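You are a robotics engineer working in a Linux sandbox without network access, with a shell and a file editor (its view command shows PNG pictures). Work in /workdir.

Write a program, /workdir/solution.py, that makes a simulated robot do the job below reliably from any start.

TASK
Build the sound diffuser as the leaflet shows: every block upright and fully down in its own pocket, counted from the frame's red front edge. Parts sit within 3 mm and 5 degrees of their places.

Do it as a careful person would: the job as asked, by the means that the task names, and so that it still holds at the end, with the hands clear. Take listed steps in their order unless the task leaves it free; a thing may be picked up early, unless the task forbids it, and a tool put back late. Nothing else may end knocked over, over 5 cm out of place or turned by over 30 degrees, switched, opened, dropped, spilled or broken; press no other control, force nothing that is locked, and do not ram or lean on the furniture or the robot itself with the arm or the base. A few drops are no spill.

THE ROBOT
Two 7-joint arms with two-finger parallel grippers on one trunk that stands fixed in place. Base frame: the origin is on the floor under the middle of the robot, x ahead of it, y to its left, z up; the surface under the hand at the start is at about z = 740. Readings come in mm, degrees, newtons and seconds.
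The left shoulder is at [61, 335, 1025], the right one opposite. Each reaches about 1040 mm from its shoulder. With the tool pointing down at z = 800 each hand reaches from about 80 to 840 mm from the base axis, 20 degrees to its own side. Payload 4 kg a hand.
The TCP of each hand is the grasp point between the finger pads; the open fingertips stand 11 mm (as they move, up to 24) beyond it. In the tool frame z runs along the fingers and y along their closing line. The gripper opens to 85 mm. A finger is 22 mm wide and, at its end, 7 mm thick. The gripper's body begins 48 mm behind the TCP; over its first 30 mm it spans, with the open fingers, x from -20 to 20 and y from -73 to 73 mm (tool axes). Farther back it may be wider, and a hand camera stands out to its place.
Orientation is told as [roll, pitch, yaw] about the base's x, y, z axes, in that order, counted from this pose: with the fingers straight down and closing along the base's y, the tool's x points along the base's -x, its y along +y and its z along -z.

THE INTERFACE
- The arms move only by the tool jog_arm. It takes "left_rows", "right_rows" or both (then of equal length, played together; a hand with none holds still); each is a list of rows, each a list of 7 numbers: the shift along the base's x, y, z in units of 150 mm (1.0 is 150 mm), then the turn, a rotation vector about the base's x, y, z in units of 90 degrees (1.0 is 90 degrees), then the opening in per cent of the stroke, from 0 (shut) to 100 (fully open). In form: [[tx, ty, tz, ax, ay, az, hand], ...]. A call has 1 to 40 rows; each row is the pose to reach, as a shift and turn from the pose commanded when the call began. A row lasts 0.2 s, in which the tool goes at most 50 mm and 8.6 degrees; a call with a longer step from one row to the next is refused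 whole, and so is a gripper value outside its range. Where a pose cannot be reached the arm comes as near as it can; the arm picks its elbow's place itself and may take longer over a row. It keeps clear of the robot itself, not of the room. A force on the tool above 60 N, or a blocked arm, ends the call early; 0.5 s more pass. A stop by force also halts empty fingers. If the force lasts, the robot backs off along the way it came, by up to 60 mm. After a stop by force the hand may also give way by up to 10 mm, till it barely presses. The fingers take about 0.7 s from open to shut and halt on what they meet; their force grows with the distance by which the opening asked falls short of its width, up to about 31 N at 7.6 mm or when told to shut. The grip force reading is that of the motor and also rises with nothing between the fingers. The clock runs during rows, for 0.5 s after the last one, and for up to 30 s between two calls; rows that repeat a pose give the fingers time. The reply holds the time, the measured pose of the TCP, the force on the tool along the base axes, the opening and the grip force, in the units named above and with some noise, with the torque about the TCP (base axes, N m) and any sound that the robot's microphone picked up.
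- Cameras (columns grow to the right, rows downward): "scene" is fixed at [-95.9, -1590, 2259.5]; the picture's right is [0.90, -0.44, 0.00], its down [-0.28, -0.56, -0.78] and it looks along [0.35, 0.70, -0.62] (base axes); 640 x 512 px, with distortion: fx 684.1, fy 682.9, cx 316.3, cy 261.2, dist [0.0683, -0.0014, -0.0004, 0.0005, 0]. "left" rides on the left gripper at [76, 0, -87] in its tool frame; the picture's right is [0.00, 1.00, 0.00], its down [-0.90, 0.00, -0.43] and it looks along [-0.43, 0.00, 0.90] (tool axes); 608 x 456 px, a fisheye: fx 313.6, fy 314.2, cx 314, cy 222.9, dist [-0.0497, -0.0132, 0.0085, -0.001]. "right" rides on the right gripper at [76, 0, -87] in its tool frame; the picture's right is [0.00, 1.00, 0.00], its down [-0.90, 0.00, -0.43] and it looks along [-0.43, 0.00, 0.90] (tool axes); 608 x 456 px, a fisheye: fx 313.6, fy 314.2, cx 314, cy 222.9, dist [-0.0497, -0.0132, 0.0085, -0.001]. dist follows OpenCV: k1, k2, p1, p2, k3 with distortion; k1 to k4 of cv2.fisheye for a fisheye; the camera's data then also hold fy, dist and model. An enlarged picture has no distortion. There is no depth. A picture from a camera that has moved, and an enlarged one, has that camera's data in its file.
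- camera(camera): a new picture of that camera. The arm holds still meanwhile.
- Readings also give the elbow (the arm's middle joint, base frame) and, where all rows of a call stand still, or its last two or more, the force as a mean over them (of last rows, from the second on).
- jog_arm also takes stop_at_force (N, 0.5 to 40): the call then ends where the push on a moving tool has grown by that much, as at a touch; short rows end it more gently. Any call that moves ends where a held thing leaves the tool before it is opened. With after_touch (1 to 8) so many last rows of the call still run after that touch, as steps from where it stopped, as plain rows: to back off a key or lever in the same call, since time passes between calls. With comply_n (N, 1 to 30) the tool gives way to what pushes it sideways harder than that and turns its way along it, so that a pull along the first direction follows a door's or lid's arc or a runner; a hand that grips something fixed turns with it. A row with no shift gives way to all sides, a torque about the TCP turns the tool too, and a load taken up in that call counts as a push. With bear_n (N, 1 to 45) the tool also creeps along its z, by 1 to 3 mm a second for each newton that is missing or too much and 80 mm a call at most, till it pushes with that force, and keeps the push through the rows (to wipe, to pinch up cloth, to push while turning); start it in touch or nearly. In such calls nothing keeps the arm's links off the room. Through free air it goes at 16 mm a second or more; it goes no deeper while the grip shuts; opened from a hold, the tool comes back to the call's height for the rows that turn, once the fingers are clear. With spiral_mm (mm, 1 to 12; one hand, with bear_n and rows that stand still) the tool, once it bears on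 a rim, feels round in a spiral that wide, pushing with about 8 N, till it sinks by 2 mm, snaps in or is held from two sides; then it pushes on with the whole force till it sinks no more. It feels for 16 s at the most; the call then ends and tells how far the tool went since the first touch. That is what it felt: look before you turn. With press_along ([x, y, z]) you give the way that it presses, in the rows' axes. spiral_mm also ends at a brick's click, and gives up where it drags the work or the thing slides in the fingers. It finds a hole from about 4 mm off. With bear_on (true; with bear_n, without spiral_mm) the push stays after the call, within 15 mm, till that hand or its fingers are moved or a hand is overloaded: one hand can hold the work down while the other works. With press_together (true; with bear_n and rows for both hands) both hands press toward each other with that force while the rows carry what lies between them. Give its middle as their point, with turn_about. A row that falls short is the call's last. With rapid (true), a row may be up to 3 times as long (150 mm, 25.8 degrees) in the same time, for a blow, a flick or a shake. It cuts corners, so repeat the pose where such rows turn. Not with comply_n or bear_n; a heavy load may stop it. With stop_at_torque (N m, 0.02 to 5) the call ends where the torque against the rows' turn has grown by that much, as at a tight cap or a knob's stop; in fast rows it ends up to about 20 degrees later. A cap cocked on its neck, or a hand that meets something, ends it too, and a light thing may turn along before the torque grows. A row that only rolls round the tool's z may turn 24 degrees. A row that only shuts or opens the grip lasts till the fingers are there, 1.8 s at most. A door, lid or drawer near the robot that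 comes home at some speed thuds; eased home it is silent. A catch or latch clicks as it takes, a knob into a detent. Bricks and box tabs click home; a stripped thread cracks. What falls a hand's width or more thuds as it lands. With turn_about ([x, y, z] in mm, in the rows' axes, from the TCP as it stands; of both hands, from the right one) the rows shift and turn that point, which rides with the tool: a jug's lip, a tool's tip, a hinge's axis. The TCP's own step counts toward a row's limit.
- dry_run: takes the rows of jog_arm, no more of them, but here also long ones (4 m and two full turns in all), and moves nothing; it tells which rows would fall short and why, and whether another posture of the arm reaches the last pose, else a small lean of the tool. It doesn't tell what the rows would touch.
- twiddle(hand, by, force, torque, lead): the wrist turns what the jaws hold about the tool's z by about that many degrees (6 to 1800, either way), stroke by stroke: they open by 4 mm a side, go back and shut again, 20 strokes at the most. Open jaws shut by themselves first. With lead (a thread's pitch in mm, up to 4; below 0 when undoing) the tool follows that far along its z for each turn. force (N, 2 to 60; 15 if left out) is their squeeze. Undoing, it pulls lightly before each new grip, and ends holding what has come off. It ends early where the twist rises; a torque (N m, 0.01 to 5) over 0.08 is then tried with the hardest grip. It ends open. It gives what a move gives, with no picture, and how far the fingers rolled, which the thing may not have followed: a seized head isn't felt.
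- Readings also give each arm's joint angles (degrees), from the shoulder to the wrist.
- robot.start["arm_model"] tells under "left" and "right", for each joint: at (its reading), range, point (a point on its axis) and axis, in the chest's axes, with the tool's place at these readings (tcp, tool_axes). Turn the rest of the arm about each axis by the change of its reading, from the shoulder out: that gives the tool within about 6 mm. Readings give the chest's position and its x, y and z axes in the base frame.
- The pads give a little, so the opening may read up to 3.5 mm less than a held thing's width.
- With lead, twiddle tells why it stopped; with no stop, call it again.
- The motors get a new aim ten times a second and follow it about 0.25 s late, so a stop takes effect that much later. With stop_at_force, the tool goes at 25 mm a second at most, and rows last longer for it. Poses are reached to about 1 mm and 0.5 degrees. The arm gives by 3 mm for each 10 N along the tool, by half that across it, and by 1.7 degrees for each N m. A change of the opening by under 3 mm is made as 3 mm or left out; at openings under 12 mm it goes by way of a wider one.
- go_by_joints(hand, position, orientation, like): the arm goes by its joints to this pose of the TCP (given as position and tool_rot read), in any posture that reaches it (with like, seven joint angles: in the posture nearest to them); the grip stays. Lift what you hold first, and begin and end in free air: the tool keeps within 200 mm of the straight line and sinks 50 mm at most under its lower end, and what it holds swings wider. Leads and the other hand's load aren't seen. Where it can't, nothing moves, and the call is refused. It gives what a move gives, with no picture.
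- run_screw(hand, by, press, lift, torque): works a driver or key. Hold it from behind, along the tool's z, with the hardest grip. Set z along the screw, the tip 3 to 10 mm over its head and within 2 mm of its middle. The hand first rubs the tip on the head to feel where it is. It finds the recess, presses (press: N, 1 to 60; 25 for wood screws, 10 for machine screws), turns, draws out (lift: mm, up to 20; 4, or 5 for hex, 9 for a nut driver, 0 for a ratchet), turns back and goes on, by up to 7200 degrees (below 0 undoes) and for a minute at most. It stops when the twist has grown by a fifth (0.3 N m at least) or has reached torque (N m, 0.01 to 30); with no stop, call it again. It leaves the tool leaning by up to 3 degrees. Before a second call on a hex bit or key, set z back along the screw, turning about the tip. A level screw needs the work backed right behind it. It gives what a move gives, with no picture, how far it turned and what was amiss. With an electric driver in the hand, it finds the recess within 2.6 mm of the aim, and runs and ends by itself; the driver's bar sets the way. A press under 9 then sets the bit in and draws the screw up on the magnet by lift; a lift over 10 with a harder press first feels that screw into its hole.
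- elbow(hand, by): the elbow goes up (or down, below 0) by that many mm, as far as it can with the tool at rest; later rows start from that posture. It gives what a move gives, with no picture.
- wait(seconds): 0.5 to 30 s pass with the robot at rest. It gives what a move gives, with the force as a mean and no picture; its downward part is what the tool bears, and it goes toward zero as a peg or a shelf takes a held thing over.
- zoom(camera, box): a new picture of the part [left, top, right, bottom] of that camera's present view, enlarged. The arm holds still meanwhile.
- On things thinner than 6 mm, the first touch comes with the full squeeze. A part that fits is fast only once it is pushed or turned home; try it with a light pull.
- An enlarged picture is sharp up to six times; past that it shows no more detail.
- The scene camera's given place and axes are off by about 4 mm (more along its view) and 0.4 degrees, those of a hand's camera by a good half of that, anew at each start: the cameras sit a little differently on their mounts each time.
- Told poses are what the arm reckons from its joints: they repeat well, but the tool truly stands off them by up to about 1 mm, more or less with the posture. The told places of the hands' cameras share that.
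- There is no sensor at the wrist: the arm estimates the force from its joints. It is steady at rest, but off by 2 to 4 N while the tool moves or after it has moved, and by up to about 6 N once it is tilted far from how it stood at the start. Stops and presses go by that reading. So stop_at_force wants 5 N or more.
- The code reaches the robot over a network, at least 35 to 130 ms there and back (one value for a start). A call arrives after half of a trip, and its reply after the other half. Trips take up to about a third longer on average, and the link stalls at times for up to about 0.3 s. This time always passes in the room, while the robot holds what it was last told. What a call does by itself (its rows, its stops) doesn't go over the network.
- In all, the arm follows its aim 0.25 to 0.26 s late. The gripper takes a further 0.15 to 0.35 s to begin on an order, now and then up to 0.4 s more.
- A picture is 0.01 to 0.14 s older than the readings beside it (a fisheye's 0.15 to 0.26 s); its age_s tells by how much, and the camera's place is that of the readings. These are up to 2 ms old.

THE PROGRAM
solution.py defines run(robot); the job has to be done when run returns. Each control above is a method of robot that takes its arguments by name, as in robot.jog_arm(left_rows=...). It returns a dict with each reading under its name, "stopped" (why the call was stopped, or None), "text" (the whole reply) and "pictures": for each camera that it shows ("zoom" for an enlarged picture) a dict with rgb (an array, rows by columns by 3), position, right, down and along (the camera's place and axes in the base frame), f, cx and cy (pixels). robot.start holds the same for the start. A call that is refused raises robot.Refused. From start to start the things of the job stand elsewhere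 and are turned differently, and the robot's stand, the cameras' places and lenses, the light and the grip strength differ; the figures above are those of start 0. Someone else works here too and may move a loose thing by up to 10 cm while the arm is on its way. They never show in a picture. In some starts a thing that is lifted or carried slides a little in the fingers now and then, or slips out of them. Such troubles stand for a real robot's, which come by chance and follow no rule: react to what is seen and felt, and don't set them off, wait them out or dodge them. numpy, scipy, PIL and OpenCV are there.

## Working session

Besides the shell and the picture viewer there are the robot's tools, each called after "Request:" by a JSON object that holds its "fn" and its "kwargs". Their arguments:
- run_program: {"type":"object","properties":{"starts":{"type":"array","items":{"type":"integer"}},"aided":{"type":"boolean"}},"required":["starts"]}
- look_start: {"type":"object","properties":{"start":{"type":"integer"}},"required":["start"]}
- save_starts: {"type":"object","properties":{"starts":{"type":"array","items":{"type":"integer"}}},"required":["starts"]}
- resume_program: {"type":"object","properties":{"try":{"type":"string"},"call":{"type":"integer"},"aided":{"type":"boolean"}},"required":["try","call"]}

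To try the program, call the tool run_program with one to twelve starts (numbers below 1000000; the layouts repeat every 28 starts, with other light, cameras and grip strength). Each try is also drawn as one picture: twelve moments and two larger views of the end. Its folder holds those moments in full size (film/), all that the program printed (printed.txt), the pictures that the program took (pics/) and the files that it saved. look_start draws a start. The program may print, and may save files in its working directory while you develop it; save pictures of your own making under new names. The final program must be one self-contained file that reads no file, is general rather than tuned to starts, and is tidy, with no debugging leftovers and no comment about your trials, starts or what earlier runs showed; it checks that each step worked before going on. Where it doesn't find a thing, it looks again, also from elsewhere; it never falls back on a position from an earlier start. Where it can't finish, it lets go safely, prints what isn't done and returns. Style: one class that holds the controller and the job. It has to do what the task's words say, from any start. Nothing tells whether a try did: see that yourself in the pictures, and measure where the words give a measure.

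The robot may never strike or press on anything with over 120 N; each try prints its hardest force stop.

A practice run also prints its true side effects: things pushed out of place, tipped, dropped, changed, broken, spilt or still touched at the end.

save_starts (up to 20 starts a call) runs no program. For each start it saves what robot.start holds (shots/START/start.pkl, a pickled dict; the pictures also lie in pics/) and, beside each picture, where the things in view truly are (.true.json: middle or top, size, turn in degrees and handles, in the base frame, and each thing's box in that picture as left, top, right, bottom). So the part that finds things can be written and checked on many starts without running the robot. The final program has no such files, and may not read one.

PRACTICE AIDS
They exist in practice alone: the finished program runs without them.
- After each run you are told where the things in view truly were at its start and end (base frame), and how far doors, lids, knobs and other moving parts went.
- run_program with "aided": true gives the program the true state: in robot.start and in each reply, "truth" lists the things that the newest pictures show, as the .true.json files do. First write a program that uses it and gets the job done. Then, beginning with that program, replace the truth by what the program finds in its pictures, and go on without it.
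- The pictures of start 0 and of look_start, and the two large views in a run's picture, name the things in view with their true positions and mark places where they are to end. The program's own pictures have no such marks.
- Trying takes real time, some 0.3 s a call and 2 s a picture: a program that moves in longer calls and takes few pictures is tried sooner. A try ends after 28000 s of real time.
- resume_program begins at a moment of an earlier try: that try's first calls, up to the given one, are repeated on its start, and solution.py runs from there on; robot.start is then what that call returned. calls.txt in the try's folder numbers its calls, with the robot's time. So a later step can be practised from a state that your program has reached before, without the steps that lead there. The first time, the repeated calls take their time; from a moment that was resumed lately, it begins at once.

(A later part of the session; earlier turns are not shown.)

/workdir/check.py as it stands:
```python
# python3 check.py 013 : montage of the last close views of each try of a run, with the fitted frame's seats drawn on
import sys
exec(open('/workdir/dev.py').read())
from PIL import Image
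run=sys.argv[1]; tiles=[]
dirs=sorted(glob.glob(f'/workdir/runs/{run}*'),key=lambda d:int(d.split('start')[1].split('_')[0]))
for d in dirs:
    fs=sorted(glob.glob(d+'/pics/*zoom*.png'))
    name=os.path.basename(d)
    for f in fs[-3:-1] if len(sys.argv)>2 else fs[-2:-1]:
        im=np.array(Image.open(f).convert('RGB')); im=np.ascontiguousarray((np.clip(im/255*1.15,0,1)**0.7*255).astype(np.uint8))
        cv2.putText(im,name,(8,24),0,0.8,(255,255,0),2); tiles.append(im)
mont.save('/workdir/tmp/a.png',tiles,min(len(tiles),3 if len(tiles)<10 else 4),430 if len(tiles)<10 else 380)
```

View /workdir/runs/024_start22/film.png

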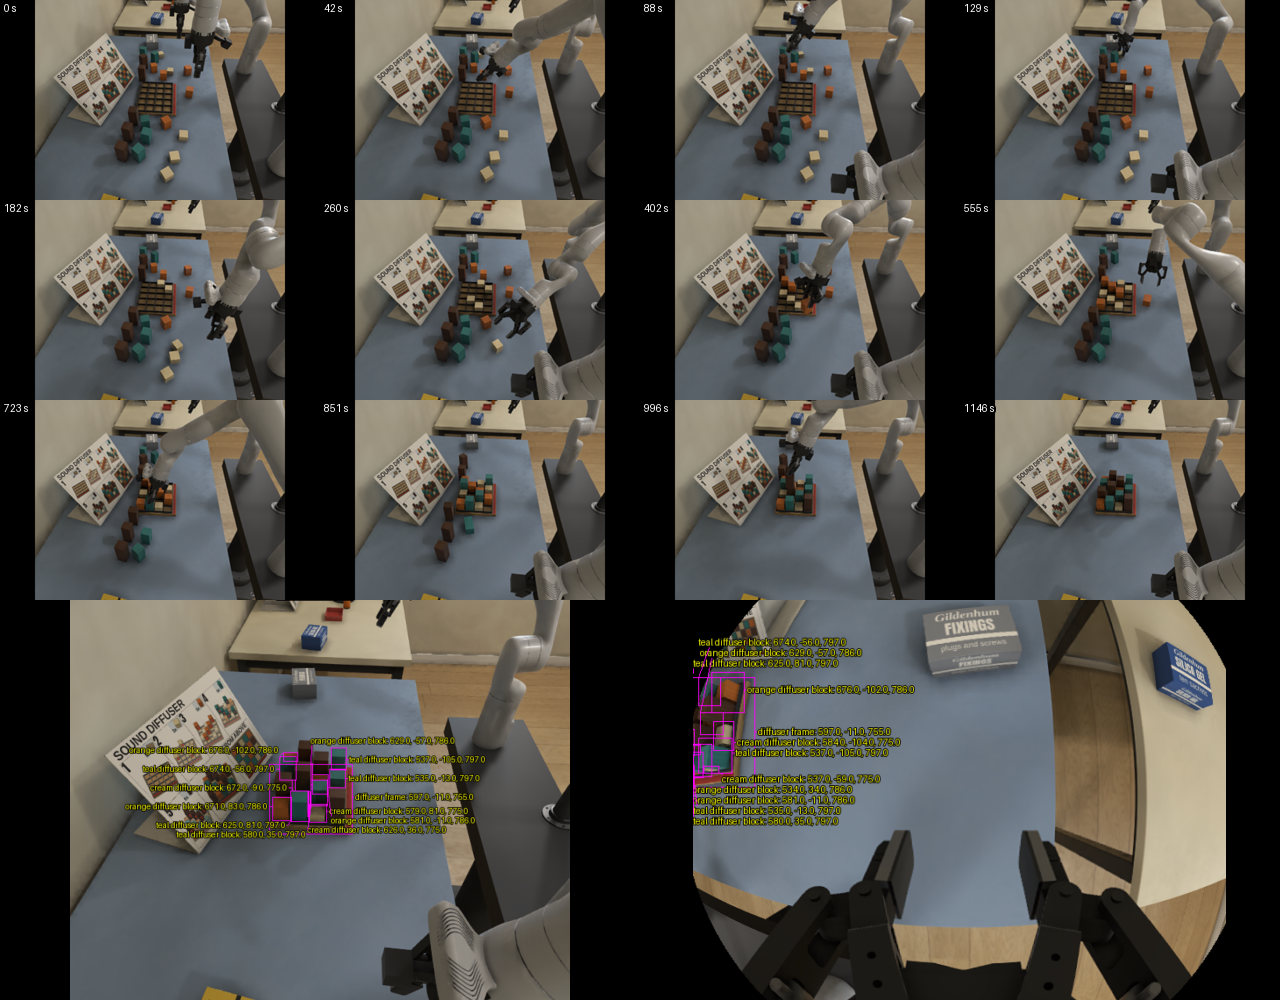

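```bash
cd /workdir; cat > tmp/m2.py <<'E'
import sys,glob
for d in sorted(glob.glob(f'/workdir/runs/{sys.argv[1]}_*'),key=lambda d:int(d.split('start')[1])):
    c=[l.split() for l in open(d+'/calls.txt')]; out=[]
    for i,x in enumerate(c):
        if x[3]=='wait':
            nxt=[y[3] for y in c[i+1:] if y[3] not in('jog_arm','go_by_joints')][:4]
            out.append((x[1], 'DROP' if nxt==['camera']*4 else ''.join(n[0] for n in nxt)))
    print(d.split('/')[-1],sum(o[1]=='DROP' for o in out),out)
E
python3 tmp/m2.py 024; echo; python3 tmp/m2.py 023 | cut -d' ' -f1,2 | while read r n; do echo $r pattern=$n logged=$(grep -c DROPPED runs/$r/debug.txt); done; cmp solution.py tmp/solution_v7.py && echo same
```

```text
024_start14 0 []
024_start15 0 []
024_start16 1 [('236.3', 'zwzw'), ('242.4', 'zwzz'), ('248.5', 'zzdd'), ('307.1', 'DROP'), ('472.5', 'cddc')]
024_start17 1 [('153.0', 'DROP'), ('332.1', 'cddc'), ('902.0', 'czzz')]
024_start18 0 []
024_start19 1 [('367.0', 'DROP')]
024_start20 1 [('308.3', 'DROP'), ('471.2', 'cddc')]
024_start21 2 [('212.2', 'zzdd'), ('603.7', 'DROP'), ('654.4', 'DROP'), ('936.2', 'cddc')]
024_start22 6 [('173.1', 'DROP'), ('442.1', 'DROP'), ('522.5', 'DROP'), ('601.0', 'DROP'), ('740.0', 'DROP'), ('880.2', 'cddc'), ('1056.0', 'DROP'), ('1099.6', 'cddc')]
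024_start23 0 []
024_start24 0 []
024_start25 0 []

023_start92 pattern=2 logged=2
023_start117 pattern=0 logged=0
023_start121 pattern=1 logged=1
023_start149 pattern=0 logged=0
023_start199 pattern=2 logged=1
023_start202 pattern=1 logged=1
023_start203 pattern=0 logged=0
023_start209 pattern=2 logged=2
023_start225 pattern=0 logged=0
023_start226 pattern=2 logged=2
023_start255 pattern=2 logged=2
023_start292 pattern=1 logged=0
same
```

Request:
{"fn": "run_program", "kwargs": {"starts": [26,27,1024,1361,2006,2510,3183,4107,5199,6042,7330,8811], "aided": false}}

```text
start 26: the program ran to its end; ended at 766 s after 523 calls; force stops 0; side effects: none; picture: runs/025_start26/film.png
truly, at the start (base frame, mm): diffuser frame middle [657.0, 56.0, 755.0], turned -98.0 degrees; cream diffuser block middle [467.0, 240.0, 757.0], turned -113.0 degrees; cream diffuser block middle [641.0, -329.0, 757.0], turned -68.0 degrees; cream diffuser block middle [514.0, 338.0, 757.0], turned -114.0 degrees; cream diffuser block middle [614.0, -126.0, 757.0], turned -123.0 degrees; orange diffuser block middle [532.0, -305.0, 768.0], turned -151.0 degrees; orange diffuser block middle [501.0, -123.0, 768.0], turned -67.0 degrees; cream diffuser block middle [616.0, 374.0, 757.0], turned -72.0 degrees; orange diffuser block middle [589.0, 237.0, 768.0], turned -103.0 degrees; orange diffuser block middle [681.0, -134.0, 768.0], turned -85.0 degrees; teal diffuser block middle [669.0, 288.0, 779.0], turned -84.0 degrees; teal diffuser block middle [676.0, 229.0, 779.0], turned -88.0 degrees; orange diffuser block middle [705.0, -225.0, 768.0], turned -88.0 degrees; teal diffuser block middle [760.0, 382.0, 779.0], turned -101.0 degrees; teal diffuser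 block middle [666.0, -404.0, 779.0], turned 73.0 degrees; teal diffuser block middle [798.0, -291.0, 779.0], turned -130.0 degrees
truly, at the end (base frame, mm): diffuser frame middle [657.0, 56.0, 755.0], turned -98.0 degrees; cream diffuser block middle [653.0, 149.0, 775.0], turned -98.0 degrees; cream diffuser block middle [628.0, -33.0, 775.0], turned -8.0 degrees; cream diffuser block middle [692.0, 98.0, 775.0], turned -98.0 degrees; cream diffuser block middle [589.0, 19.0, 775.0], turned -98.0 degrees; orange diffuser block middle [744.0, 137.0, 786.0], turned -98.0 degrees; orange diffuser block middle [602.0, 110.0, 786.0], turned -8.0 degrees; cream diffuser block middle [732.0, 46.0, 775.0], turned -98.0 degrees; orange diffuser block middle [641.0, 58.0, 786.0], turned -98.0 degrees; orange diffuser block middle [720.0, -45.0, 786.0], turned -98.0 degrees; teal diffuser block middle [647.0, 104.0, 797.0], turned -97.0 degrees; teal diffuser block middle [698.0, 144.0, 797.0], turned -98.0 degrees; orange diffuser block middle [680.0, 6.0, 786.0], turned -98.0 degrees; teal diffuser block middle [596.0, 64.0, 797.0], turned 172.0 degrees; teal diffuser block middle [583.0, -27.0, 797.0], turned 82.0 degrees; teal diffuser block middle [726.0, 0.0, 797.0], turned 173.0 degrees
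All blocks are seated.

start 27: the program ran to its end; ended at 1056 s after 703 calls; force stops 0; side effects: none; picture: runs/025_start27/film.png
truly, at the start (base frame, mm): diffuser frame middle [718.0, -73.0, 755.0], turned -94.0 degrees; cream diffuser block middle [513.0, 205.0, 757.0], turned -66.0 degrees; cream diffuser block middle [603.0, -459.0, 757.0], turned -111.0 degrees; cream diffuser block middle [634.0, 349.0, 757.0], turned -65.0 degrees; cream diffuser block middle [621.0, -341.0, 757.0], turned -113.0 degrees; orange diffuser block middle [515.0, -286.0, 768.0], turned 38.0 degrees; orange diffuser block middle [500.0, -152.0, 768.0], turned -94.0 degrees; cream diffuser block middle [589.0, 224.0, 757.0], turned -103.0 degrees; orange diffuser block middle [562.0, 137.0, 768.0], turned -68.0 degrees; orange diffuser block middle [647.0, -250.0, 768.0], turned -93.0 degrees; teal diffuser block middle [677.0, 210.0, 779.0], turned -128.0 degrees; teal diffuser block middle [674.0, 108.0, 779.0], turned -74.0 degrees; orange diffuser block middle [691.0, -315.0, 768.0], turned -101.0 degrees; teal diffuser block middle [703.0, 302.0, 779.0], turned -89.0 degrees; teal diffuser block middle [779.0, -486.0, 779.0], turned -100.0 degrees; teal diffuser block middle [715.0, -384.0, 779.0], turned -119.0 degrees
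truly, at the end (base frame, mm): diffuser frame middle [718.0, -73.0, 755.0], turned -94.0 degrees; cream diffuser block middle [793.0, -79.0, 775.0], turned -95.0 degrees; cream diffuser block middle [695.0, -163.0, 775.0], turned -94.0 degrees; cream diffuser block middle [709.0, 20.0, 775.0], turned -95.0 degrees; cream diffuser block middle [653.0, -114.0, 775.0], turned -95.0 degrees; orange diffuser block middle [800.0, 13.0, 786.0], turned 86.0 degrees; orange diffuser block middle [745.0, -121.0, 786.0], turned -94.0 degrees; cream diffuser block middle [751.0, -30.0, 775.0], turned -95.0 degrees; orange diffuser block middle [787.0, -171.0, 786.0], turned -94.0 degrees; orange diffuser block middle [702.0, -72.0, 786.0], turned -95.0 degrees; teal diffuser block middle [705.0, -26.0, 797.0], turned -94.0 degrees; teal diffuser block middle [656.0, -68.0, 797.0], turned -95.0 degrees; orange diffuser block middle [659.0, -22.0, 786.0], turned -95.0 degrees; teal diffuser block middle [755.0, 16.0, 797.0], turned -95.0 degrees; teal diffuser block middle [649.0, -160.0, 797.0], turned -94.0 degrees; teal diffuser block middle [790.0, -125.0, 797.0], turned -4.0 degrees
All blocks are seated.

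start 1024: the program ran to its end; ended at 2323 s after 1359 calls; force stops 0; side effects: none; picture: runs/025_start1024/film.png
truly, at the start (base frame, mm): diffuser frame middle [699.0, -164.0, 755.0], turned -96.0 degrees; cream diffuser block middle [590.0, 92.0, 757.0], turned -72.0 degrees; cream diffuser block middle [495.0, -525.0, 757.0], turned 83.0 degrees; cream diffuser block middle [467.0, 157.0, 757.0], turned -112.0 degrees; cream diffuser block middle [570.0, -398.0, 757.0], turned -98.0 degrees; orange diffuser block middle [643.0, -513.0, 768.0], turned -97.0 degrees; orange diffuser block middle [512.0, -315.0, 768.0], turned -101.0 degrees; cream diffuser block middle [574.0, 212.0, 757.0], turned -123.0 degrees; orange diffuser block middle [510.0, 24.0, 768.0], turned -88.0 degrees; orange diffuser block middle [698.0, -340.0, 768.0], turned -69.0 degrees; teal diffuser block middle [703.0, 116.0, 779.0], turned -79.0 degrees; teal diffuser block middle [678.0, 43.0, 779.0], turned -98.0 degrees; orange diffuser block middle [634.0, -339.0, 768.0], turned -89.0 degrees; teal diffuser block middle [662.0, 225.0, 779.0], turned -90.0 degrees; teal diffuser block middle [644.0, -586.0, 779.0], turned -68.0 degrees; teal diffuser block middle [730.0, -462.0, 779.0], turned 77.0 degrees
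truly, at the end (base frame, mm): diffuser frame middle [699.0, -164.0, 755.0], turned -96.0 degrees; cream diffuser block middle [632.0, -202.0, 775.0], turned -96.0 degrees; cream diffuser block middle [693.0, -71.0, 775.0], turned 83.0 degrees; cream diffuser block middle [673.0, -253.0, 775.0], turned 173.0 degrees; cream diffuser block middle [733.0, -121.0, 775.0], turned -96.0 degrees; orange diffuser block middle [784.0, -81.0, 786.0], turned -96.0 degrees; orange diffuser block middle [724.0, -213.0, 786.0], turned -96.0 degrees; cream diffuser block middle [774.0, -172.0, 775.0], turned 174.0 degrees; orange diffuser block middle [642.0, -111.0, 786.0], turned -96.0 degrees; orange diffuser block middle [683.0, -162.0, 786.0], turned -96.0 degrees; teal diffuser block middle [688.0, -116.0, 797.0], turned -6.0 degrees; teal diffuser block middle [770.0, -218.0, 797.0], turned -96.0 degrees; orange diffuser block middle [765.0, -263.0, 786.0], turned -96.0 degrees; teal diffuser block middle [739.0, -76.0, 797.0], turned -96.0 degrees; teal diffuser block middle [627.0, -248.0, 797.0], turned -6.0 degrees; teal diffuser block middle [637.0, -157.0, 797.0], turned 84.0 degrees
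All blocks are seated.

start 1361: the program ran to its end; ended at 827 s after 540 calls; force stops 0; side effects: none; picture: runs/025_start1361/film.png
truly, at the start (base frame, mm): diffuser frame middle [674.0, -15.0, 755.0], turned -94.0 degrees; cream diffuser block middle [618.0, 236.0, 757.0], turned -127.0 degrees; cream diffuser block middle [639.0, -451.0, 757.0], turned -124.0 degrees; cream diffuser block middle [502.0, 342.0, 757.0], turned -128.0 degrees; cream diffuser block middle [479.0, -227.0, 757.0], turned -55.0 degrees; orange diffuser block middle [506.0, -338.0, 768.0], turned -2.0 degrees; orange diffuser block middle [487.0, -134.0, 768.0], turned -100.0 degrees; cream diffuser block middle [492.0, 224.0, 757.0], turned -100.0 degrees; orange diffuser block middle [483.0, 98.0, 768.0], turned -82.0 degrees; orange diffuser block middle [598.0, -196.0, 768.0], turned -84.0 degrees; teal diffuser block middle [715.0, 256.0, 779.0], turned -117.0 degrees; teal diffuser block middle [719.0, 177.0, 779.0], turned -79.0 degrees; orange diffuser block middle [666.0, -279.0, 768.0], turned -54.0 degrees; teal diffuser block middle [673.0, 374.0, 779.0], turned -84.0 degrees; teal diffuser block middle [769.0, -374.0, 779.0], turned -67.0 degrees; teal diffuser block middle [675.0, -371.0, 779.0], turned -149.0 degrees
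truly, at the end (base frame, mm): diffuser frame middle [674.0, -15.0, 755.0], turned -94.0 degrees; cream diffuser block middle [664.0, 78.0, 775.0], turned -94.0 degrees; cream diffuser block middle [652.0, -106.0, 775.0], turned 176.0 degrees; cream diffuser block middle [749.0, -21.0, 775.0], turned 176.0 degrees; cream diffuser block middle [609.0, -57.0, 775.0], turned -4.0 degrees; orange diffuser block middle [658.0, -15.0, 786.0], turned -4.0 degrees; orange diffuser block middle [757.0, 72.0, 786.0], turned -94.0 degrees; cream diffuser block middle [707.0, 28.0, 775.0], turned -94.0 degrees; orange diffuser block middle [615.0, 35.0, 786.0], turned -94.0 degrees; orange diffuser block middle [700.0, -64.0, 786.0], turned -94.0 degrees; teal diffuser block middle [612.0, -11.0, 797.0], turned -94.0 degrees; teal diffuser block middle [661.0, 31.0, 797.0], turned -94.0 degrees; orange diffuser block middle [744.0, -112.0, 786.0], turned -4.0 degrees; teal diffuser block middle [710.0, 74.0, 797.0], turned -94.0 degrees; teal diffuser block middle [747.0, -67.0, 797.0], turned -94.0 degrees; teal diffuser block middle [605.0, -103.0, 797.0], turned 176.0 degrees
All blocks are seated.

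start 2006: the program ran to its end; ended at 863 s after 572 calls; force stops 0; side effects: none; picture: runs/025_start2006/film.png
truly, at the start (base frame, mm): diffuser frame middle [723.0, -54.0, 755.0], turned -80.0 degrees; cream diffuser block middle [506.0, 209.0, 757.0], turned -58.0 degrees; cream diffuser block middle [563.0, -449.0, 757.0], turned -98.0 degrees; cream diffuser block middle [683.0, 304.0, 757.0], turned 19.0 degrees; cream diffuser block middle [581.0, -316.0, 757.0], turned -59.0 degrees; orange diffuser block middle [502.0, -349.0, 768.0], turned -61.0 degrees; orange diffuser block middle [519.0, -149.0, 768.0], turned -59.0 degrees; cream diffuser block middle [602.0, 228.0, 757.0], turned -122.0 degrees; orange diffuser block middle [466.0, 5.0, 768.0], turned -75.0 degrees; orange diffuser block middle [632.0, -238.0, 768.0], turned -117.0 degrees; teal diffuser block middle [758.0, 240.0, 779.0], turned -115.0 degrees; teal diffuser block middle [556.0, 19.0, 779.0], turned -100.0 degrees; orange diffuser block middle [671.0, -342.0, 768.0], turned -81.0 degrees; teal diffuser block middle [677.0, 206.0, 779.0], turned -100.0 degrees; teal diffuser block middle [726.0, -406.0, 779.0], turned -93.0 degrees; teal diffuser block middle [746.0, -311.0, 779.0], turned -92.0 degrees
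truly, at the end (base frame, mm): diffuser frame middle [723.0, -53.0, 755.0], turned -80.0 degrees; cream diffuser block middle [745.0, -3.0, 775.0], turned -81.0 degrees; cream diffuser block middle [723.0, -146.0, 775.0], turned -81.0 degrees; cream diffuser block middle [693.0, 34.0, 775.0], turned 10.0 degrees; cream diffuser block middle [669.0, -109.0, 775.0], turned -81.0 degrees; orange diffuser block middle [784.0, 50.0, 786.0], turned 10.0 degrees; orange diffuser block middle [760.0, -94.0, 786.0], turned -81.0 degrees; cream diffuser block middle [798.0, -41.0, 775.0], turned -170.0 degrees; orange diffuser block middle [654.0, -19.0, 786.0], turned -81.0 degrees; orange diffuser block middle [707.0, -56.0, 786.0], turned -80.0 degrees; teal diffuser block middle [738.0, 42.0, 797.0], turned -80.0 degrees; teal diffuser block middle [662.0, -64.0, 797.0], turned -171.0 degrees; orange diffuser block middle [814.0, -132.0, 786.0], turned -81.0 degrees; teal diffuser block middle [700.0, -11.0, 797.0], turned -80.0 degrees; teal diffuser block middle [806.0, -86.0, 797.0], turned -81.0 degrees; teal diffuser block middle [678.0, -154.0, 797.0], turned -81.0 degrees
All blocks are seated.

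start 2510: the program ran to its end; ended at 771 s after 528 calls; force stops 0; side effects: none; picture: runs/025_start2510/film.png
truly, at the start (base frame, mm): diffuser frame middle [723.0, -53.0, 755.0], turned -80.0 degrees; cream diffuser block middle [506.0, 209.0, 757.0], turned -58.0 degrees; cream diffuser block middle [564.0, -449.0, 757.0], turned -98.0 degrees; cream diffuser block middle [683.0, 305.0, 757.0], turned 19.0 degrees; cream diffuser block middle [581.0, -316.0, 757.0], turned -59.0 degrees; orange diffuser block middle [502.0, -349.0, 768.0], turned -61.0 degrees; orange diffuser block middle [519.0, -149.0, 768.0], turned -59.0 degrees; cream diffuser block middle [602.0, 228.0, 757.0], turned -122.0 degrees; orange diffuser block middle [466.0, 5.0, 768.0], turned -75.0 degrees; orange diffuser block middle [632.0, -238.0, 768.0], turned -117.0 degrees; teal diffuser block middle [758.0, 241.0, 779.0], turned -115.0 degrees; teal diffuser block middle [556.0, 19.0, 779.0], turned -100.0 degrees; orange diffuser block middle [671.0, -342.0, 768.0], turned -81.0 degrees; teal diffuser block middle [677.0, 207.0, 779.0], turned -100.0 degrees; teal diffuser block middle [726.0, -406.0, 779.0], turned -93.0 degrees; teal diffuser block middle [746.0, -311.0, 779.0], turned -92.0 degrees
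truly, at the end (base frame, mm): diffuser frame middle [723.0, -53.0, 755.0], turned -80.0 degrees; cream diffuser block middle [745.0, -4.0, 775.0], turned -81.0 degrees; cream diffuser block middle [723.0, -147.0, 775.0], turned -81.0 degrees; cream diffuser block middle [693.0, 35.0, 775.0], turned 9.0 degrees; cream diffuser block middle [670.0, -109.0, 775.0], turned -80.0 degrees; orange diffuser block middle [784.0, 50.0, 786.0], turned 9.0 degrees; orange diffuser block middle [761.0, -94.0, 786.0], turned -81.0 degrees; cream diffuser block middle [798.0, -41.0, 775.0], turned -171.0 degrees; orange diffuser block middle [655.0, -18.0, 786.0], turned -81.0 degrees; orange diffuser block middle [707.0, -56.0, 786.0], turned -81.0 degrees; teal diffuser block middle [701.0, -10.0, 797.0], turned -81.0 degrees; teal diffuser block middle [662.0, -64.0, 797.0], turned -170.0 degrees; orange diffuser block middle [813.0, -132.0, 786.0], turned -81.0 degrees; teal diffuser block middle [737.0, 42.0, 797.0], turned -81.0 degrees; teal diffuser block middle [806.0, -87.0, 797.0], turned -81.0 degrees; teal diffuser block middle [678.0, -154.0, 797.0], turned -80.0 degrees
All blocks are seated.

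start 3183: the program ran to its end; ended at 779 s after 512 calls; force stops 0; side effects: none; picture: runs/025_start3183/film.png
truly, at the start (base frame, mm): diffuser frame middle [696.0, 9.0, 755.0], turned -2.0 degrees; cream diffuser block middle [510.0, 127.0, 757.0], turned -93.0 degrees; cream diffuser block middle [510.0, -399.0, 757.0], turned -65.0 degrees; cream diffuser block middle [542.0, 391.0, 757.0], turned -53.0 degrees; cream diffuser block middle [520.0, -252.0, 757.0], turned -111.0 degrees; orange diffuser block middle [521.0, -335.0, 768.0], turned -90.0 degrees; orange diffuser block middle [499.0, -126.0, 768.0], turned -116.0 degrees; cream diffuser block middle [497.0, 304.0, 757.0], turned -104.0 degrees; orange diffuser block middle [572.0, 164.0, 768.0], turned -95.0 degrees; orange diffuser block middle [671.0, -148.0, 768.0], turned -73.0 degrees; teal diffuser block middle [719.0, 256.0, 779.0], turned -72.0 degrees; teal diffuser block middle [702.0, 175.0, 779.0], turned -64.0 degrees; orange diffuser block middle [603.0, -205.0, 768.0], turned -83.0 degrees; teal diffuser block middle [667.0, 339.0, 779.0], turned -85.0 degrees; teal diffuser block middle [788.0, -430.0, 779.0], turned -97.0 degrees; teal diffuser block middle [662.0, -382.0, 779.0], turned -107.0 degrees
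truly, at the end (base frame, mm): diffuser frame middle [696.0, 9.0, 755.0], turned -2.0 degrees; cream diffuser block middle [603.0, -5.0, 775.0], turned -92.0 degrees; cream diffuser block middle [741.0, -54.0, 775.0], turned -91.0 degrees; cream diffuser block middle [699.0, 85.0, 775.0], turned -91.0 degrees; cream diffuser block middle [788.0, -10.0, 775.0], turned -91.0 degrees; orange diffuser block middle [607.0, 88.0, 786.0], turned -92.0 degrees; orange diffuser block middle [743.0, 37.0, 786.0], turned -92.0 degrees; cream diffuser block middle [651.0, 40.0, 775.0], turned -91.0 degrees; orange diffuser block middle [791.0, 82.0, 786.0], turned -92.0 degrees; orange diffuser block middle [696.0, -7.0, 786.0], turned -92.0 degrees; teal diffuser block middle [649.0, -6.0, 797.0], turned -91.0 degrees; teal diffuser block middle [605.0, 42.0, 797.0], turned -92.0 degrees; orange diffuser block middle [649.0, -51.0, 786.0], turned -92.0 degrees; teal diffuser block middle [744.0, 83.0, 797.0], turned -92.0 degrees; teal diffuser block middle [786.0, -55.0, 797.0], turned -92.0 degrees; teal diffuser block middle [694.0, -53.0, 797.0], turned -92.0 degrees
All blocks are seated.

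start 4107: the program ran to its end; ended at 738 s after 512 calls; force stops 0; side effects: none; picture: runs/025_start4107/film.png
truly, at the start (base frame, mm): diffuser frame middle [696.0, 9.0, 755.0], turned -2.0 degrees; cream diffuser block middle [510.0, 127.0, 757.0], turned -93.0 degrees; cream diffuser block middle [510.0, -399.0, 757.0], turned -65.0 degrees; cream diffuser block middle [542.0, 391.0, 757.0], turned -53.0 degrees; cream diffuser block middle [520.0, -252.0, 757.0], turned -111.0 degrees; orange diffuser block middle [521.0, -335.0, 768.0], turned -90.0 degrees; orange diffuser block middle [499.0, -126.0, 768.0], turned -116.0 degrees; cream diffuser block middle [497.0, 304.0, 757.0], turned -104.0 degrees; orange diffuser block middle [572.0, 164.0, 768.0], turned -95.0 degrees; orange diffuser block middle [671.0, -148.0, 768.0], turned -73.0 degrees; teal diffuser block middle [719.0, 256.0, 779.0], turned -72.0 degrees; teal diffuser block middle [702.0, 175.0, 779.0], turned -64.0 degrees; orange diffuser block middle [603.0, -205.0, 768.0], turned -83.0 degrees; teal diffuser block middle [667.0, 339.0, 779.0], turned -85.0 degrees; teal diffuser block middle [788.0, -430.0, 779.0], turned -97.0 degrees; teal diffuser block middle [662.0, -382.0, 779.0], turned -107.0 degrees
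truly, at the end (base frame, mm): diffuser frame middle [696.0, 9.0, 755.0], turned -2.0 degrees; cream diffuser block middle [604.0, -4.0, 775.0], turned -92.0 degrees; cream diffuser block middle [741.0, -54.0, 775.0], turned -92.0 degrees; cream diffuser block middle [699.0, 85.0, 775.0], turned -91.0 degrees; cream diffuser block middle [787.0, -10.0, 775.0], turned -92.0 degrees; orange diffuser block middle [695.0, -7.0, 786.0], turned -92.0 degrees; orange diffuser block middle [744.0, 38.0, 786.0], turned -92.0 degrees; cream diffuser block middle [651.0, 40.0, 775.0], turned -91.0 degrees; orange diffuser block middle [791.0, 82.0, 786.0], turned -91.0 degrees; orange diffuser block middle [606.0, 87.0, 786.0], turned -92.0 degrees; teal diffuser block middle [605.0, 42.0, 797.0], turned -92.0 degrees; teal diffuser block middle [650.0, -6.0, 797.0], turned -92.0 degrees; orange diffuser block middle [649.0, -52.0, 786.0], turned -92.0 degrees; teal diffuser block middle [745.0, 84.0, 797.0], turned -92.0 degrees; teal diffuser block middle [786.0, -56.0, 797.0], turned -91.0 degrees; teal diffuser block middle [694.0, -54.0, 797.0], turned -92.0 degrees
All blocks are seated.

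start 5199: the program ran to its end; ended at 735 s after 506 calls; force stops 0; side effects: none; picture: runs/025_start5199/film.png
truly, at the start (base frame, mm): diffuser frame middle [696.0, 9.0, 755.0], turned -2.0 degrees; cream diffuser block middle [510.0, 127.0, 757.0], turned -93.0 degrees; cream diffuser block middle [510.0, -399.0, 757.0], turned -65.0 degrees; cream diffuser block middle [542.0, 391.0, 757.0], turned -53.0 degrees; cream diffuser block middle [520.0, -252.0, 757.0], turned -111.0 degrees; orange diffuser block middle [521.0, -335.0, 768.0], turned -90.0 degrees; orange diffuser block middle [499.0, -126.0, 768.0], turned -116.0 degrees; cream diffuser block middle [497.0, 304.0, 757.0], turned -104.0 degrees; orange diffuser block middle [572.0, 164.0, 768.0], turned -95.0 degrees; orange diffuser block middle [671.0, -148.0, 768.0], turned -73.0 degrees; teal diffuser block middle [719.0, 256.0, 779.0], turned -72.0 degrees; teal diffuser block middle [702.0, 175.0, 779.0], turned -64.0 degrees; orange diffuser block middle [603.0, -205.0, 768.0], turned -83.0 degrees; teal diffuser block middle [667.0, 339.0, 779.0], turned -85.0 degrees; teal diffuser block middle [788.0, -430.0, 779.0], turned -97.0 degrees; teal diffuser block middle [662.0, -382.0, 779.0], turned -107.0 degrees
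truly, at the end (base frame, mm): diffuser frame middle [696.0, 9.0, 755.0], turned -2.0 degrees; cream diffuser block middle [699.0, 85.0, 775.0], turned -92.0 degrees; cream diffuser block middle [741.0, -54.0, 775.0], turned -92.0 degrees; cream diffuser block middle [604.0, -4.0, 775.0], turned -92.0 degrees; cream diffuser block middle [788.0, -9.0, 775.0], turned -92.0 degrees; orange diffuser block middle [696.0, -7.0, 786.0], turned -92.0 degrees; orange diffuser block middle [743.0, 38.0, 786.0], turned -92.0 degrees; cream diffuser block middle [651.0, 40.0, 775.0], turned -92.0 degrees; orange diffuser block middle [790.0, 82.0, 786.0], turned -92.0 degrees; orange diffuser block middle [607.0, 88.0, 786.0], turned -92.0 degrees; teal diffuser block middle [606.0, 42.0, 797.0], turned -92.0 degrees; teal diffuser block middle [649.0, -6.0, 797.0], turned -92.0 degrees; orange diffuser block middle [648.0, -52.0, 786.0], turned -92.0 degrees; teal diffuser block middle [745.0, 83.0, 797.0], turned -92.0 degrees; teal diffuser block middle [787.0, -56.0, 797.0], turned -92.0 degrees; teal diffuser block middle [694.0, -53.0, 797.0], turned -92.0 degrees
All blocks are seated.

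start 6042: the program ran to its end; ended at 771 s after 517 calls; force stops 0; side effects: none; picture: runs/025_start6042/film.png
truly, at the start (base frame, mm): diffuser frame middle [597.0, -11.0, 755.0], turned -89.0 degrees; cream diffuser block middle [451.0, 233.0, 757.0], turned -90.0 degrees; cream diffuser block middle [615.0, -448.0, 757.0], turned -62.0 degrees; cream diffuser block middle [516.0, 421.0, 757.0], turned -53.0 degrees; cream diffuser block middle [536.0, -256.0, 757.0], turned -90.0 degrees; orange diffuser block middle [425.0, -261.0, 768.0], turned -70.0 degrees; orange diffuser block middle [418.0, -56.0, 768.0], turned -99.0 degrees; cream diffuser block middle [489.0, 346.0, 757.0], turned -77.0 degrees; orange diffuser block middle [535.0, 174.0, 768.0], turned -147.0 degrees; orange diffuser block middle [575.0, -198.0, 768.0], turned -87.0 degrees; teal diffuser block middle [618.0, 267.0, 779.0], turned -100.0 degrees; teal diffuser block middle [633.0, 195.0, 779.0], turned 16.0 degrees; orange diffuser block middle [644.0, -269.0, 768.0], turned -73.0 degrees; teal diffuser block middle [638.0, 352.0, 779.0], turned -126.0 degrees; teal diffuser block middle [736.0, -427.0, 779.0], turned -101.0 degrees; teal diffuser block middle [649.0, -373.0, 779.0], turned -128.0 degrees
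truly, at the end (base frame, mm): diffuser frame middle [597.0, -11.0, 755.0], turned -89.0 degrees; cream diffuser block middle [579.0, 80.0, 775.0], turned -88.0 degrees; cream diffuser block middle [583.0, -103.0, 775.0], turned -89.0 degrees; cream diffuser block middle [673.0, -9.0, 775.0], turned -89.0 degrees; cream diffuser block middle [537.0, -58.0, 775.0], turned -89.0 degrees; orange diffuser block middle [534.0, 33.0, 786.0], turned 1.0 degrees; orange diffuser block middle [671.0, 83.0, 786.0], turned -89.0 degrees; cream diffuser block middle [626.0, 36.0, 775.0], turned -89.0 degrees; orange diffuser block middle [581.0, -11.0, 786.0], turned -179.0 degrees; orange diffuser block middle [676.0, -101.0, 786.0], turned -89.0 degrees; teal diffuser block middle [624.0, 82.0, 797.0], turned -88.0 degrees; teal diffuser block middle [580.0, 35.0, 797.0], turned 1.0 degrees; orange diffuser block middle [628.0, -56.0, 786.0], turned -89.0 degrees; teal diffuser block middle [535.0, -12.0, 797.0], turned -89.0 degrees; teal diffuser block middle [674.0, -56.0, 797.0], turned -89.0 degrees; teal diffuser block middle [537.0, -105.0, 797.0], turned -89.0 degrees
All blocks are seated.

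start 7330: the program ran to its end; ended at 787 s after 527 calls; force stops 0; side effects: none; picture: runs/025_start7330/film.png
truly, at the start (base frame, mm): diffuser frame middle [597.0, -11.0, 755.0], turned -89.0 degrees; cream diffuser block middle [451.0, 233.0, 757.0], turned -90.0 degrees; cream diffuser block middle [615.0, -448.0, 757.0], turned -62.0 degrees; cream diffuser block middle [516.0, 421.0, 757.0], turned -53.0 degrees; cream diffuser block middle [536.0, -256.0, 757.0], turned -90.0 degrees; orange diffuser block middle [425.0, -261.0, 768.0], turned -70.0 degrees; orange diffuser block middle [418.0, -56.0, 768.0], turned -99.0 degrees; cream diffuser block middle [489.0, 346.0, 757.0], turned -77.0 degrees; orange diffuser block middle [535.0, 174.0, 768.0], turned -147.0 degrees; orange diffuser block middle [575.0, -198.0, 768.0], turned -87.0 degrees; teal diffuser block middle [618.0, 267.0, 779.0], turned -100.0 degrees; teal diffuser block middle [633.0, 195.0, 779.0], turned 16.0 degrees; orange diffuser block middle [644.0, -269.0, 768.0], turned -73.0 degrees; teal diffuser block middle [638.0, 352.0, 779.0], turned -126.0 degrees; teal diffuser block middle [736.0, -427.0, 779.0], turned -101.0 degrees; teal diffuser block middle [649.0, -373.0, 779.0], turned -128.0 degrees
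truly, at the end (base frame, mm): diffuser frame middle [597.0, -11.0, 755.0], turned -89.0 degrees; cream diffuser block middle [579.0, 80.0, 775.0], turned -88.0 degrees; cream diffuser block middle [537.0, -59.0, 775.0], turned -89.0 degrees; cream diffuser block middle [626.0, 36.0, 775.0], turned -89.0 degrees; cream diffuser block middle [584.0, -103.0, 775.0], turned -89.0 degrees; orange diffuser block middle [535.0, 33.0, 786.0], turned 1.0 degrees; orange diffuser block middle [672.0, 83.0, 786.0], turned -89.0 degrees; cream diffuser block middle [673.0, -9.0, 775.0], turned -89.0 degrees; orange diffuser block middle [581.0, -12.0, 786.0], turned -179.0 degrees; orange diffuser block middle [629.0, -57.0, 786.0], turned -89.0 degrees; teal diffuser block middle [580.0, 34.0, 797.0], turned -89.0 degrees; teal diffuser block middle [625.0, 81.0, 797.0], turned 2.0 degrees; orange diffuser block middle [676.0, -102.0, 786.0], turned -89.0 degrees; teal diffuser block middle [535.0, -13.0, 797.0], turned -88.0 degrees; teal diffuser block middle [538.0, -105.0, 797.0], turned -89.0 degrees; teal diffuser block middle [674.0, -55.0, 797.0], turned -89.0 degrees
All blocks are seated.

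start 8811: the program ran to its end; ended at 731 s after 503 calls; force stops 0; side effects: none; picture: runs/025_start8811/film.png
truly, at the start (base frame, mm): diffuser frame middle [696.0, 9.0, 755.0], turned -2.0 degrees; cream diffuser block middle [510.0, 128.0, 757.0], turned -93.0 degrees; cream diffuser block middle [510.0, -399.0, 757.0], turned -65.0 degrees; cream diffuser block middle [542.0, 392.0, 757.0], turned -53.0 degrees; cream diffuser block middle [520.0, -252.0, 757.0], turned -111.0 degrees; orange diffuser block middle [521.0, -335.0, 768.0], turned -90.0 degrees; orange diffuser block middle [499.0, -126.0, 768.0], turned -116.0 degrees; cream diffuser block middle [496.0, 304.0, 757.0], turned -104.0 degrees; orange diffuser block middle [572.0, 164.0, 768.0], turned -95.0 degrees; orange diffuser block middle [671.0, -148.0, 768.0], turned -73.0 degrees; teal diffuser block middle [719.0, 256.0, 779.0], turned -72.0 degrees; teal diffuser block middle [702.0, 176.0, 779.0], turned -64.0 degrees; orange diffuser block middle [603.0, -205.0, 768.0], turned -83.0 degrees; teal diffuser block middle [667.0, 339.0, 779.0], turned -85.0 degrees; teal diffuser block middle [788.0, -430.0, 779.0], turned -97.0 degrees; teal diffuser block middle [662.0, -382.0, 779.0], turned -107.0 degrees
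truly, at the end (base frame, mm): diffuser frame middle [696.0, 9.0, 755.0], turned -2.0 degrees; cream diffuser block middle [651.0, 41.0, 775.0], turned -92.0 degrees; cream diffuser block middle [741.0, -55.0, 775.0], turned -91.0 degrees; cream diffuser block middle [699.0, 85.0, 775.0], turned -92.0 degrees; cream diffuser block middle [788.0, -10.0, 775.0], turned -91.0 degrees; orange diffuser block middle [648.0, -51.0, 786.0], turned -92.0 degrees; orange diffuser block middle [743.0, 38.0, 786.0], turned -92.0 degrees; cream diffuser block middle [604.0, -4.0, 775.0], turned -92.0 degrees; orange diffuser block middle [790.0, 83.0, 786.0], turned -92.0 degrees; orange diffuser block middle [696.0, -7.0, 786.0], turned -91.0 degrees; teal diffuser block middle [606.0, 42.0, 797.0], turned -92.0 degrees; teal diffuser block middle [649.0, -5.0, 797.0], turned -91.0 degrees; orange diffuser block middle [607.0, 87.0, 786.0], turned -92.0 degrees; teal diffuser block middle [744.0, 83.0, 797.0], turned -92.0 degrees; teal diffuser block middle [787.0, -56.0, 797.0], turned -92.0 degrees; teal diffuser block middle [695.0, -53.0, 797.0], turned -92.0 degrees
All blocks are seated.
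```

```bash
cd /workdir; sed -i "s/fs=sorted(glob.glob(d+'\/pics\/\*zoom\*.png'))/fs=sorted(glob.glob(d+'\/pics\/*zoom*.png'),key=lambda f:int(os.path.basename(f).split('_')[0]))/" check.py; python3 check.py 025; python3 tmp/m2.py 025
```

```text
025_start26 0 []
025_start27 4 [('203.7', 'DROP'), ('581.9', 'DROP'), ('816.8', 'zzdd'), ('841.4', 'DROP'), ('938.4', 'DROP'), ('1029.2', 'zwzz'), ('1035.5', 'zzzz')]
025_start1024 5 [('458.9', 'DROP'), ('859.1', 'czzz'), ('1074.7', 'dwcz'), ('1085.7', 'czzz'), ('1118.6', 'DROP'), ('1390.1', 'cdcd'), ('1518.6', 'DROP'), ('1643.8', 'DROP'), ('2028.8', 'DROP'), ('2073.5', 'cddc')]
025_start1361 1 [('692.2', 'DROP')]
025_start2006 1 [('389.9', 'zwzw'), ('396.4', 'zwzz'), ('402.7', 'zzdd'), ('750.9', 'DROP')]
025_start2510 0 [('212.2', 'zzdd')]
025_start3183 0 [('171.9', 'zzdd')]
025_start4107 0 []
025_start5199 0 []
025_start6042 0 []
025_start7330 0 []
025_start8811 0 []
```

View /workdir/tmp/a.png

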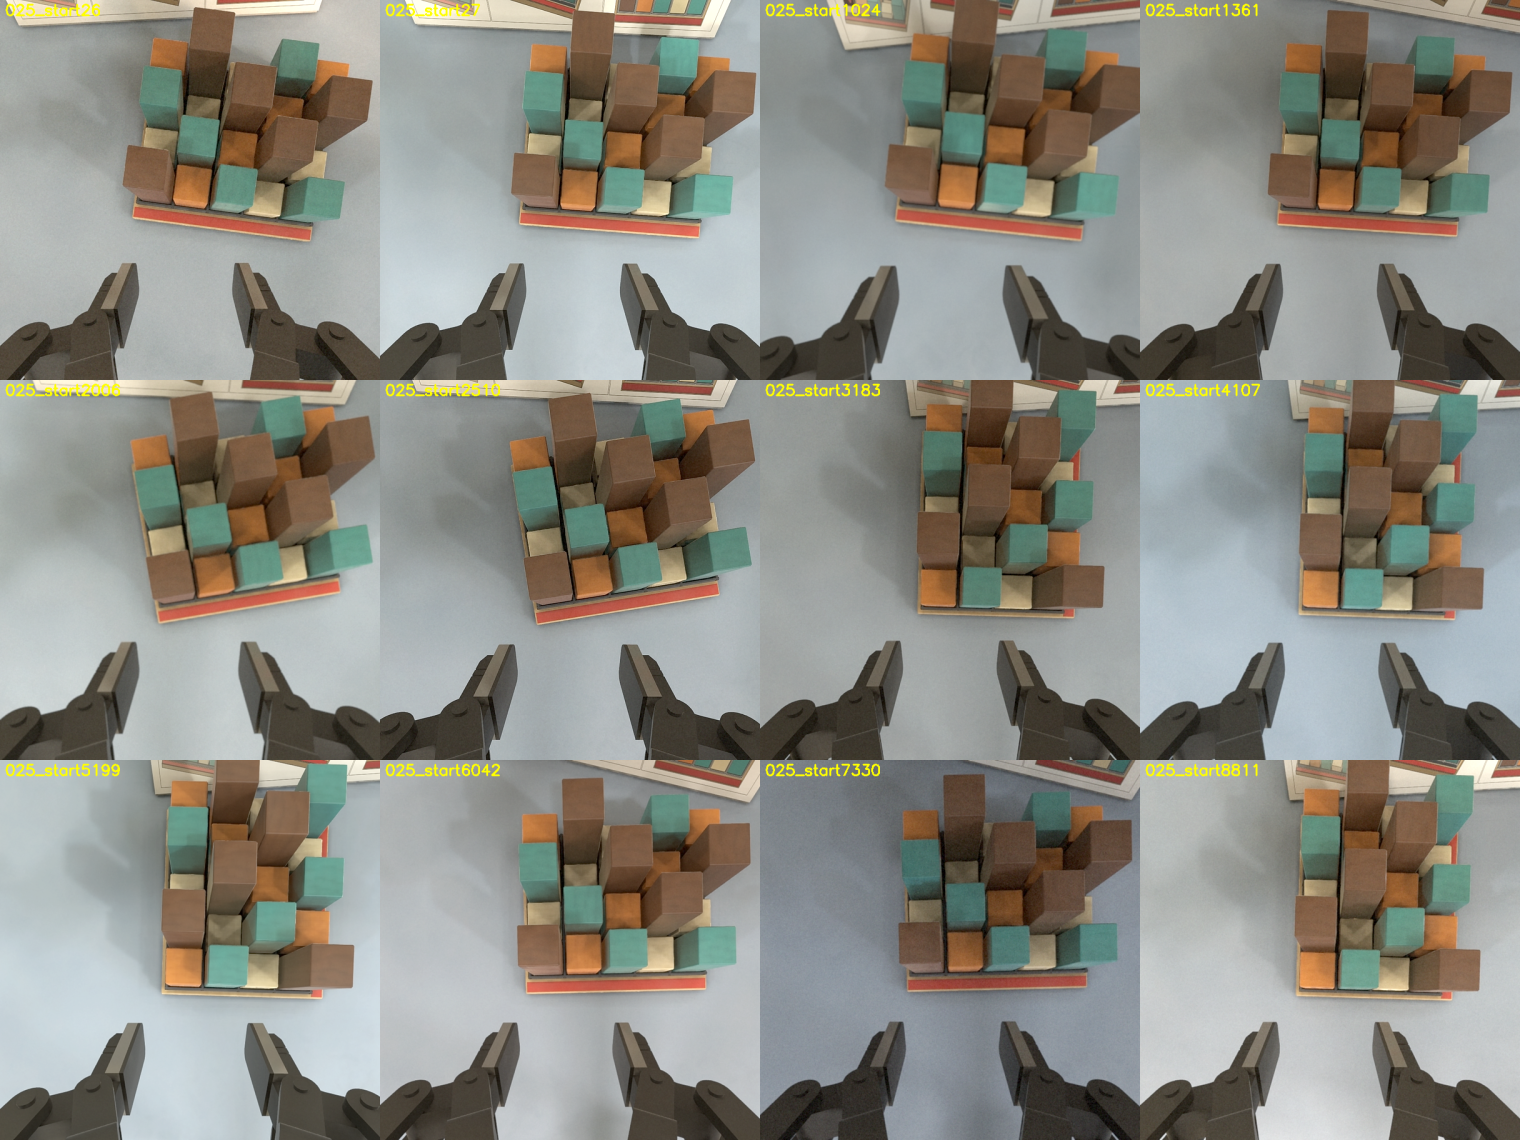

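View /workdir/runs/025_start1024/film.png

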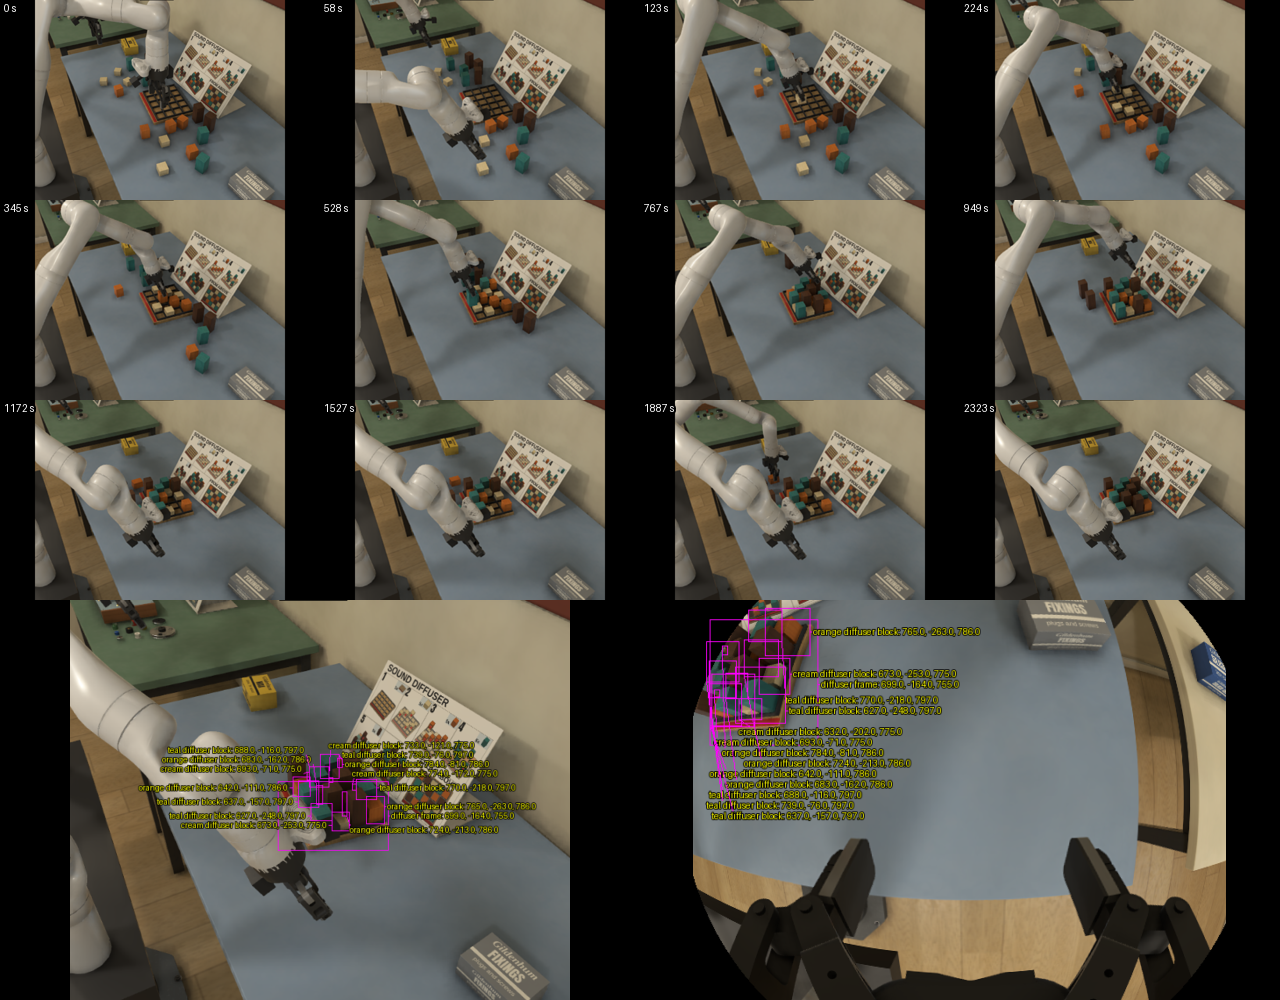

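```bash
cd /workdir && awk '$2>735 && $2<960 && $4!="jog_arm" {printf "%s:%d:%s ", $1,$2,substr($4,1,4)}' runs/025_start1024/calls.txt; echo; ls runs/025_start1024/pics | grep png | sort -n | tr '\n' ' ' | cut -c1-200; ls runs/025_start1024/pics | grep -c png; grep -c -E "camera|zoom" runs/025_start1024/calls.txt; cat runs/025_start1024/pics/$(ls runs/025_start1024/pics | grep json | sort -n | sed -n 30p) | tr -d ' \n' | cut -c1-500
```

```text
498:738:zoom 500:740:dry_ 501:740:dry_ 503:743:came 508:750:zoom 511:756:came 515:763:zoom 519:768:zoom 522:773:dry_ 523:773:dry_ 525:777:came 530:783:zoom 533:788:came 537:795:zoom 541:800:zoom 544:804:zoom 546:806:zoom 548:807:zoom 552:820:came 554:822:came 556:825:came 558:826:came 559:835:dry_ 561:838:came 567:849:dry_ 570:859:wait 573:861:came 575:864:zoom 577:865:zoom 579:867:zoom 580:879:dry_ 582:881:came 588:892:dry_ 593:903:came 595:905:zoom 597:907:zoom 599:908:zoom 601:919:dry_ 604:925:came 614:945:came 616:946:came 618:948:came 620:950:came 622:955:zoom 624:956:zoom 626:958:zoom 
000_left.png 000_right.png 000_scene.png 008_right.png 010_right.png 013_right.png 015_right.png 019_left.png 021_left.png 024_left.png 026_left.png 029_zoom.png 031_zoom.png 034_zoom.png 036_zoom.png
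316
313
{"position":[714.0,-255.7,902.7],"right":[-0.1043,-0.9946,0.0001],"down":[-0.986,0.1033,0.1307],"along":[-0.13,0.0136,-0.9915],"f":513.9,"cx":303.8,"cy":311.0,"age_s":0.193}
```

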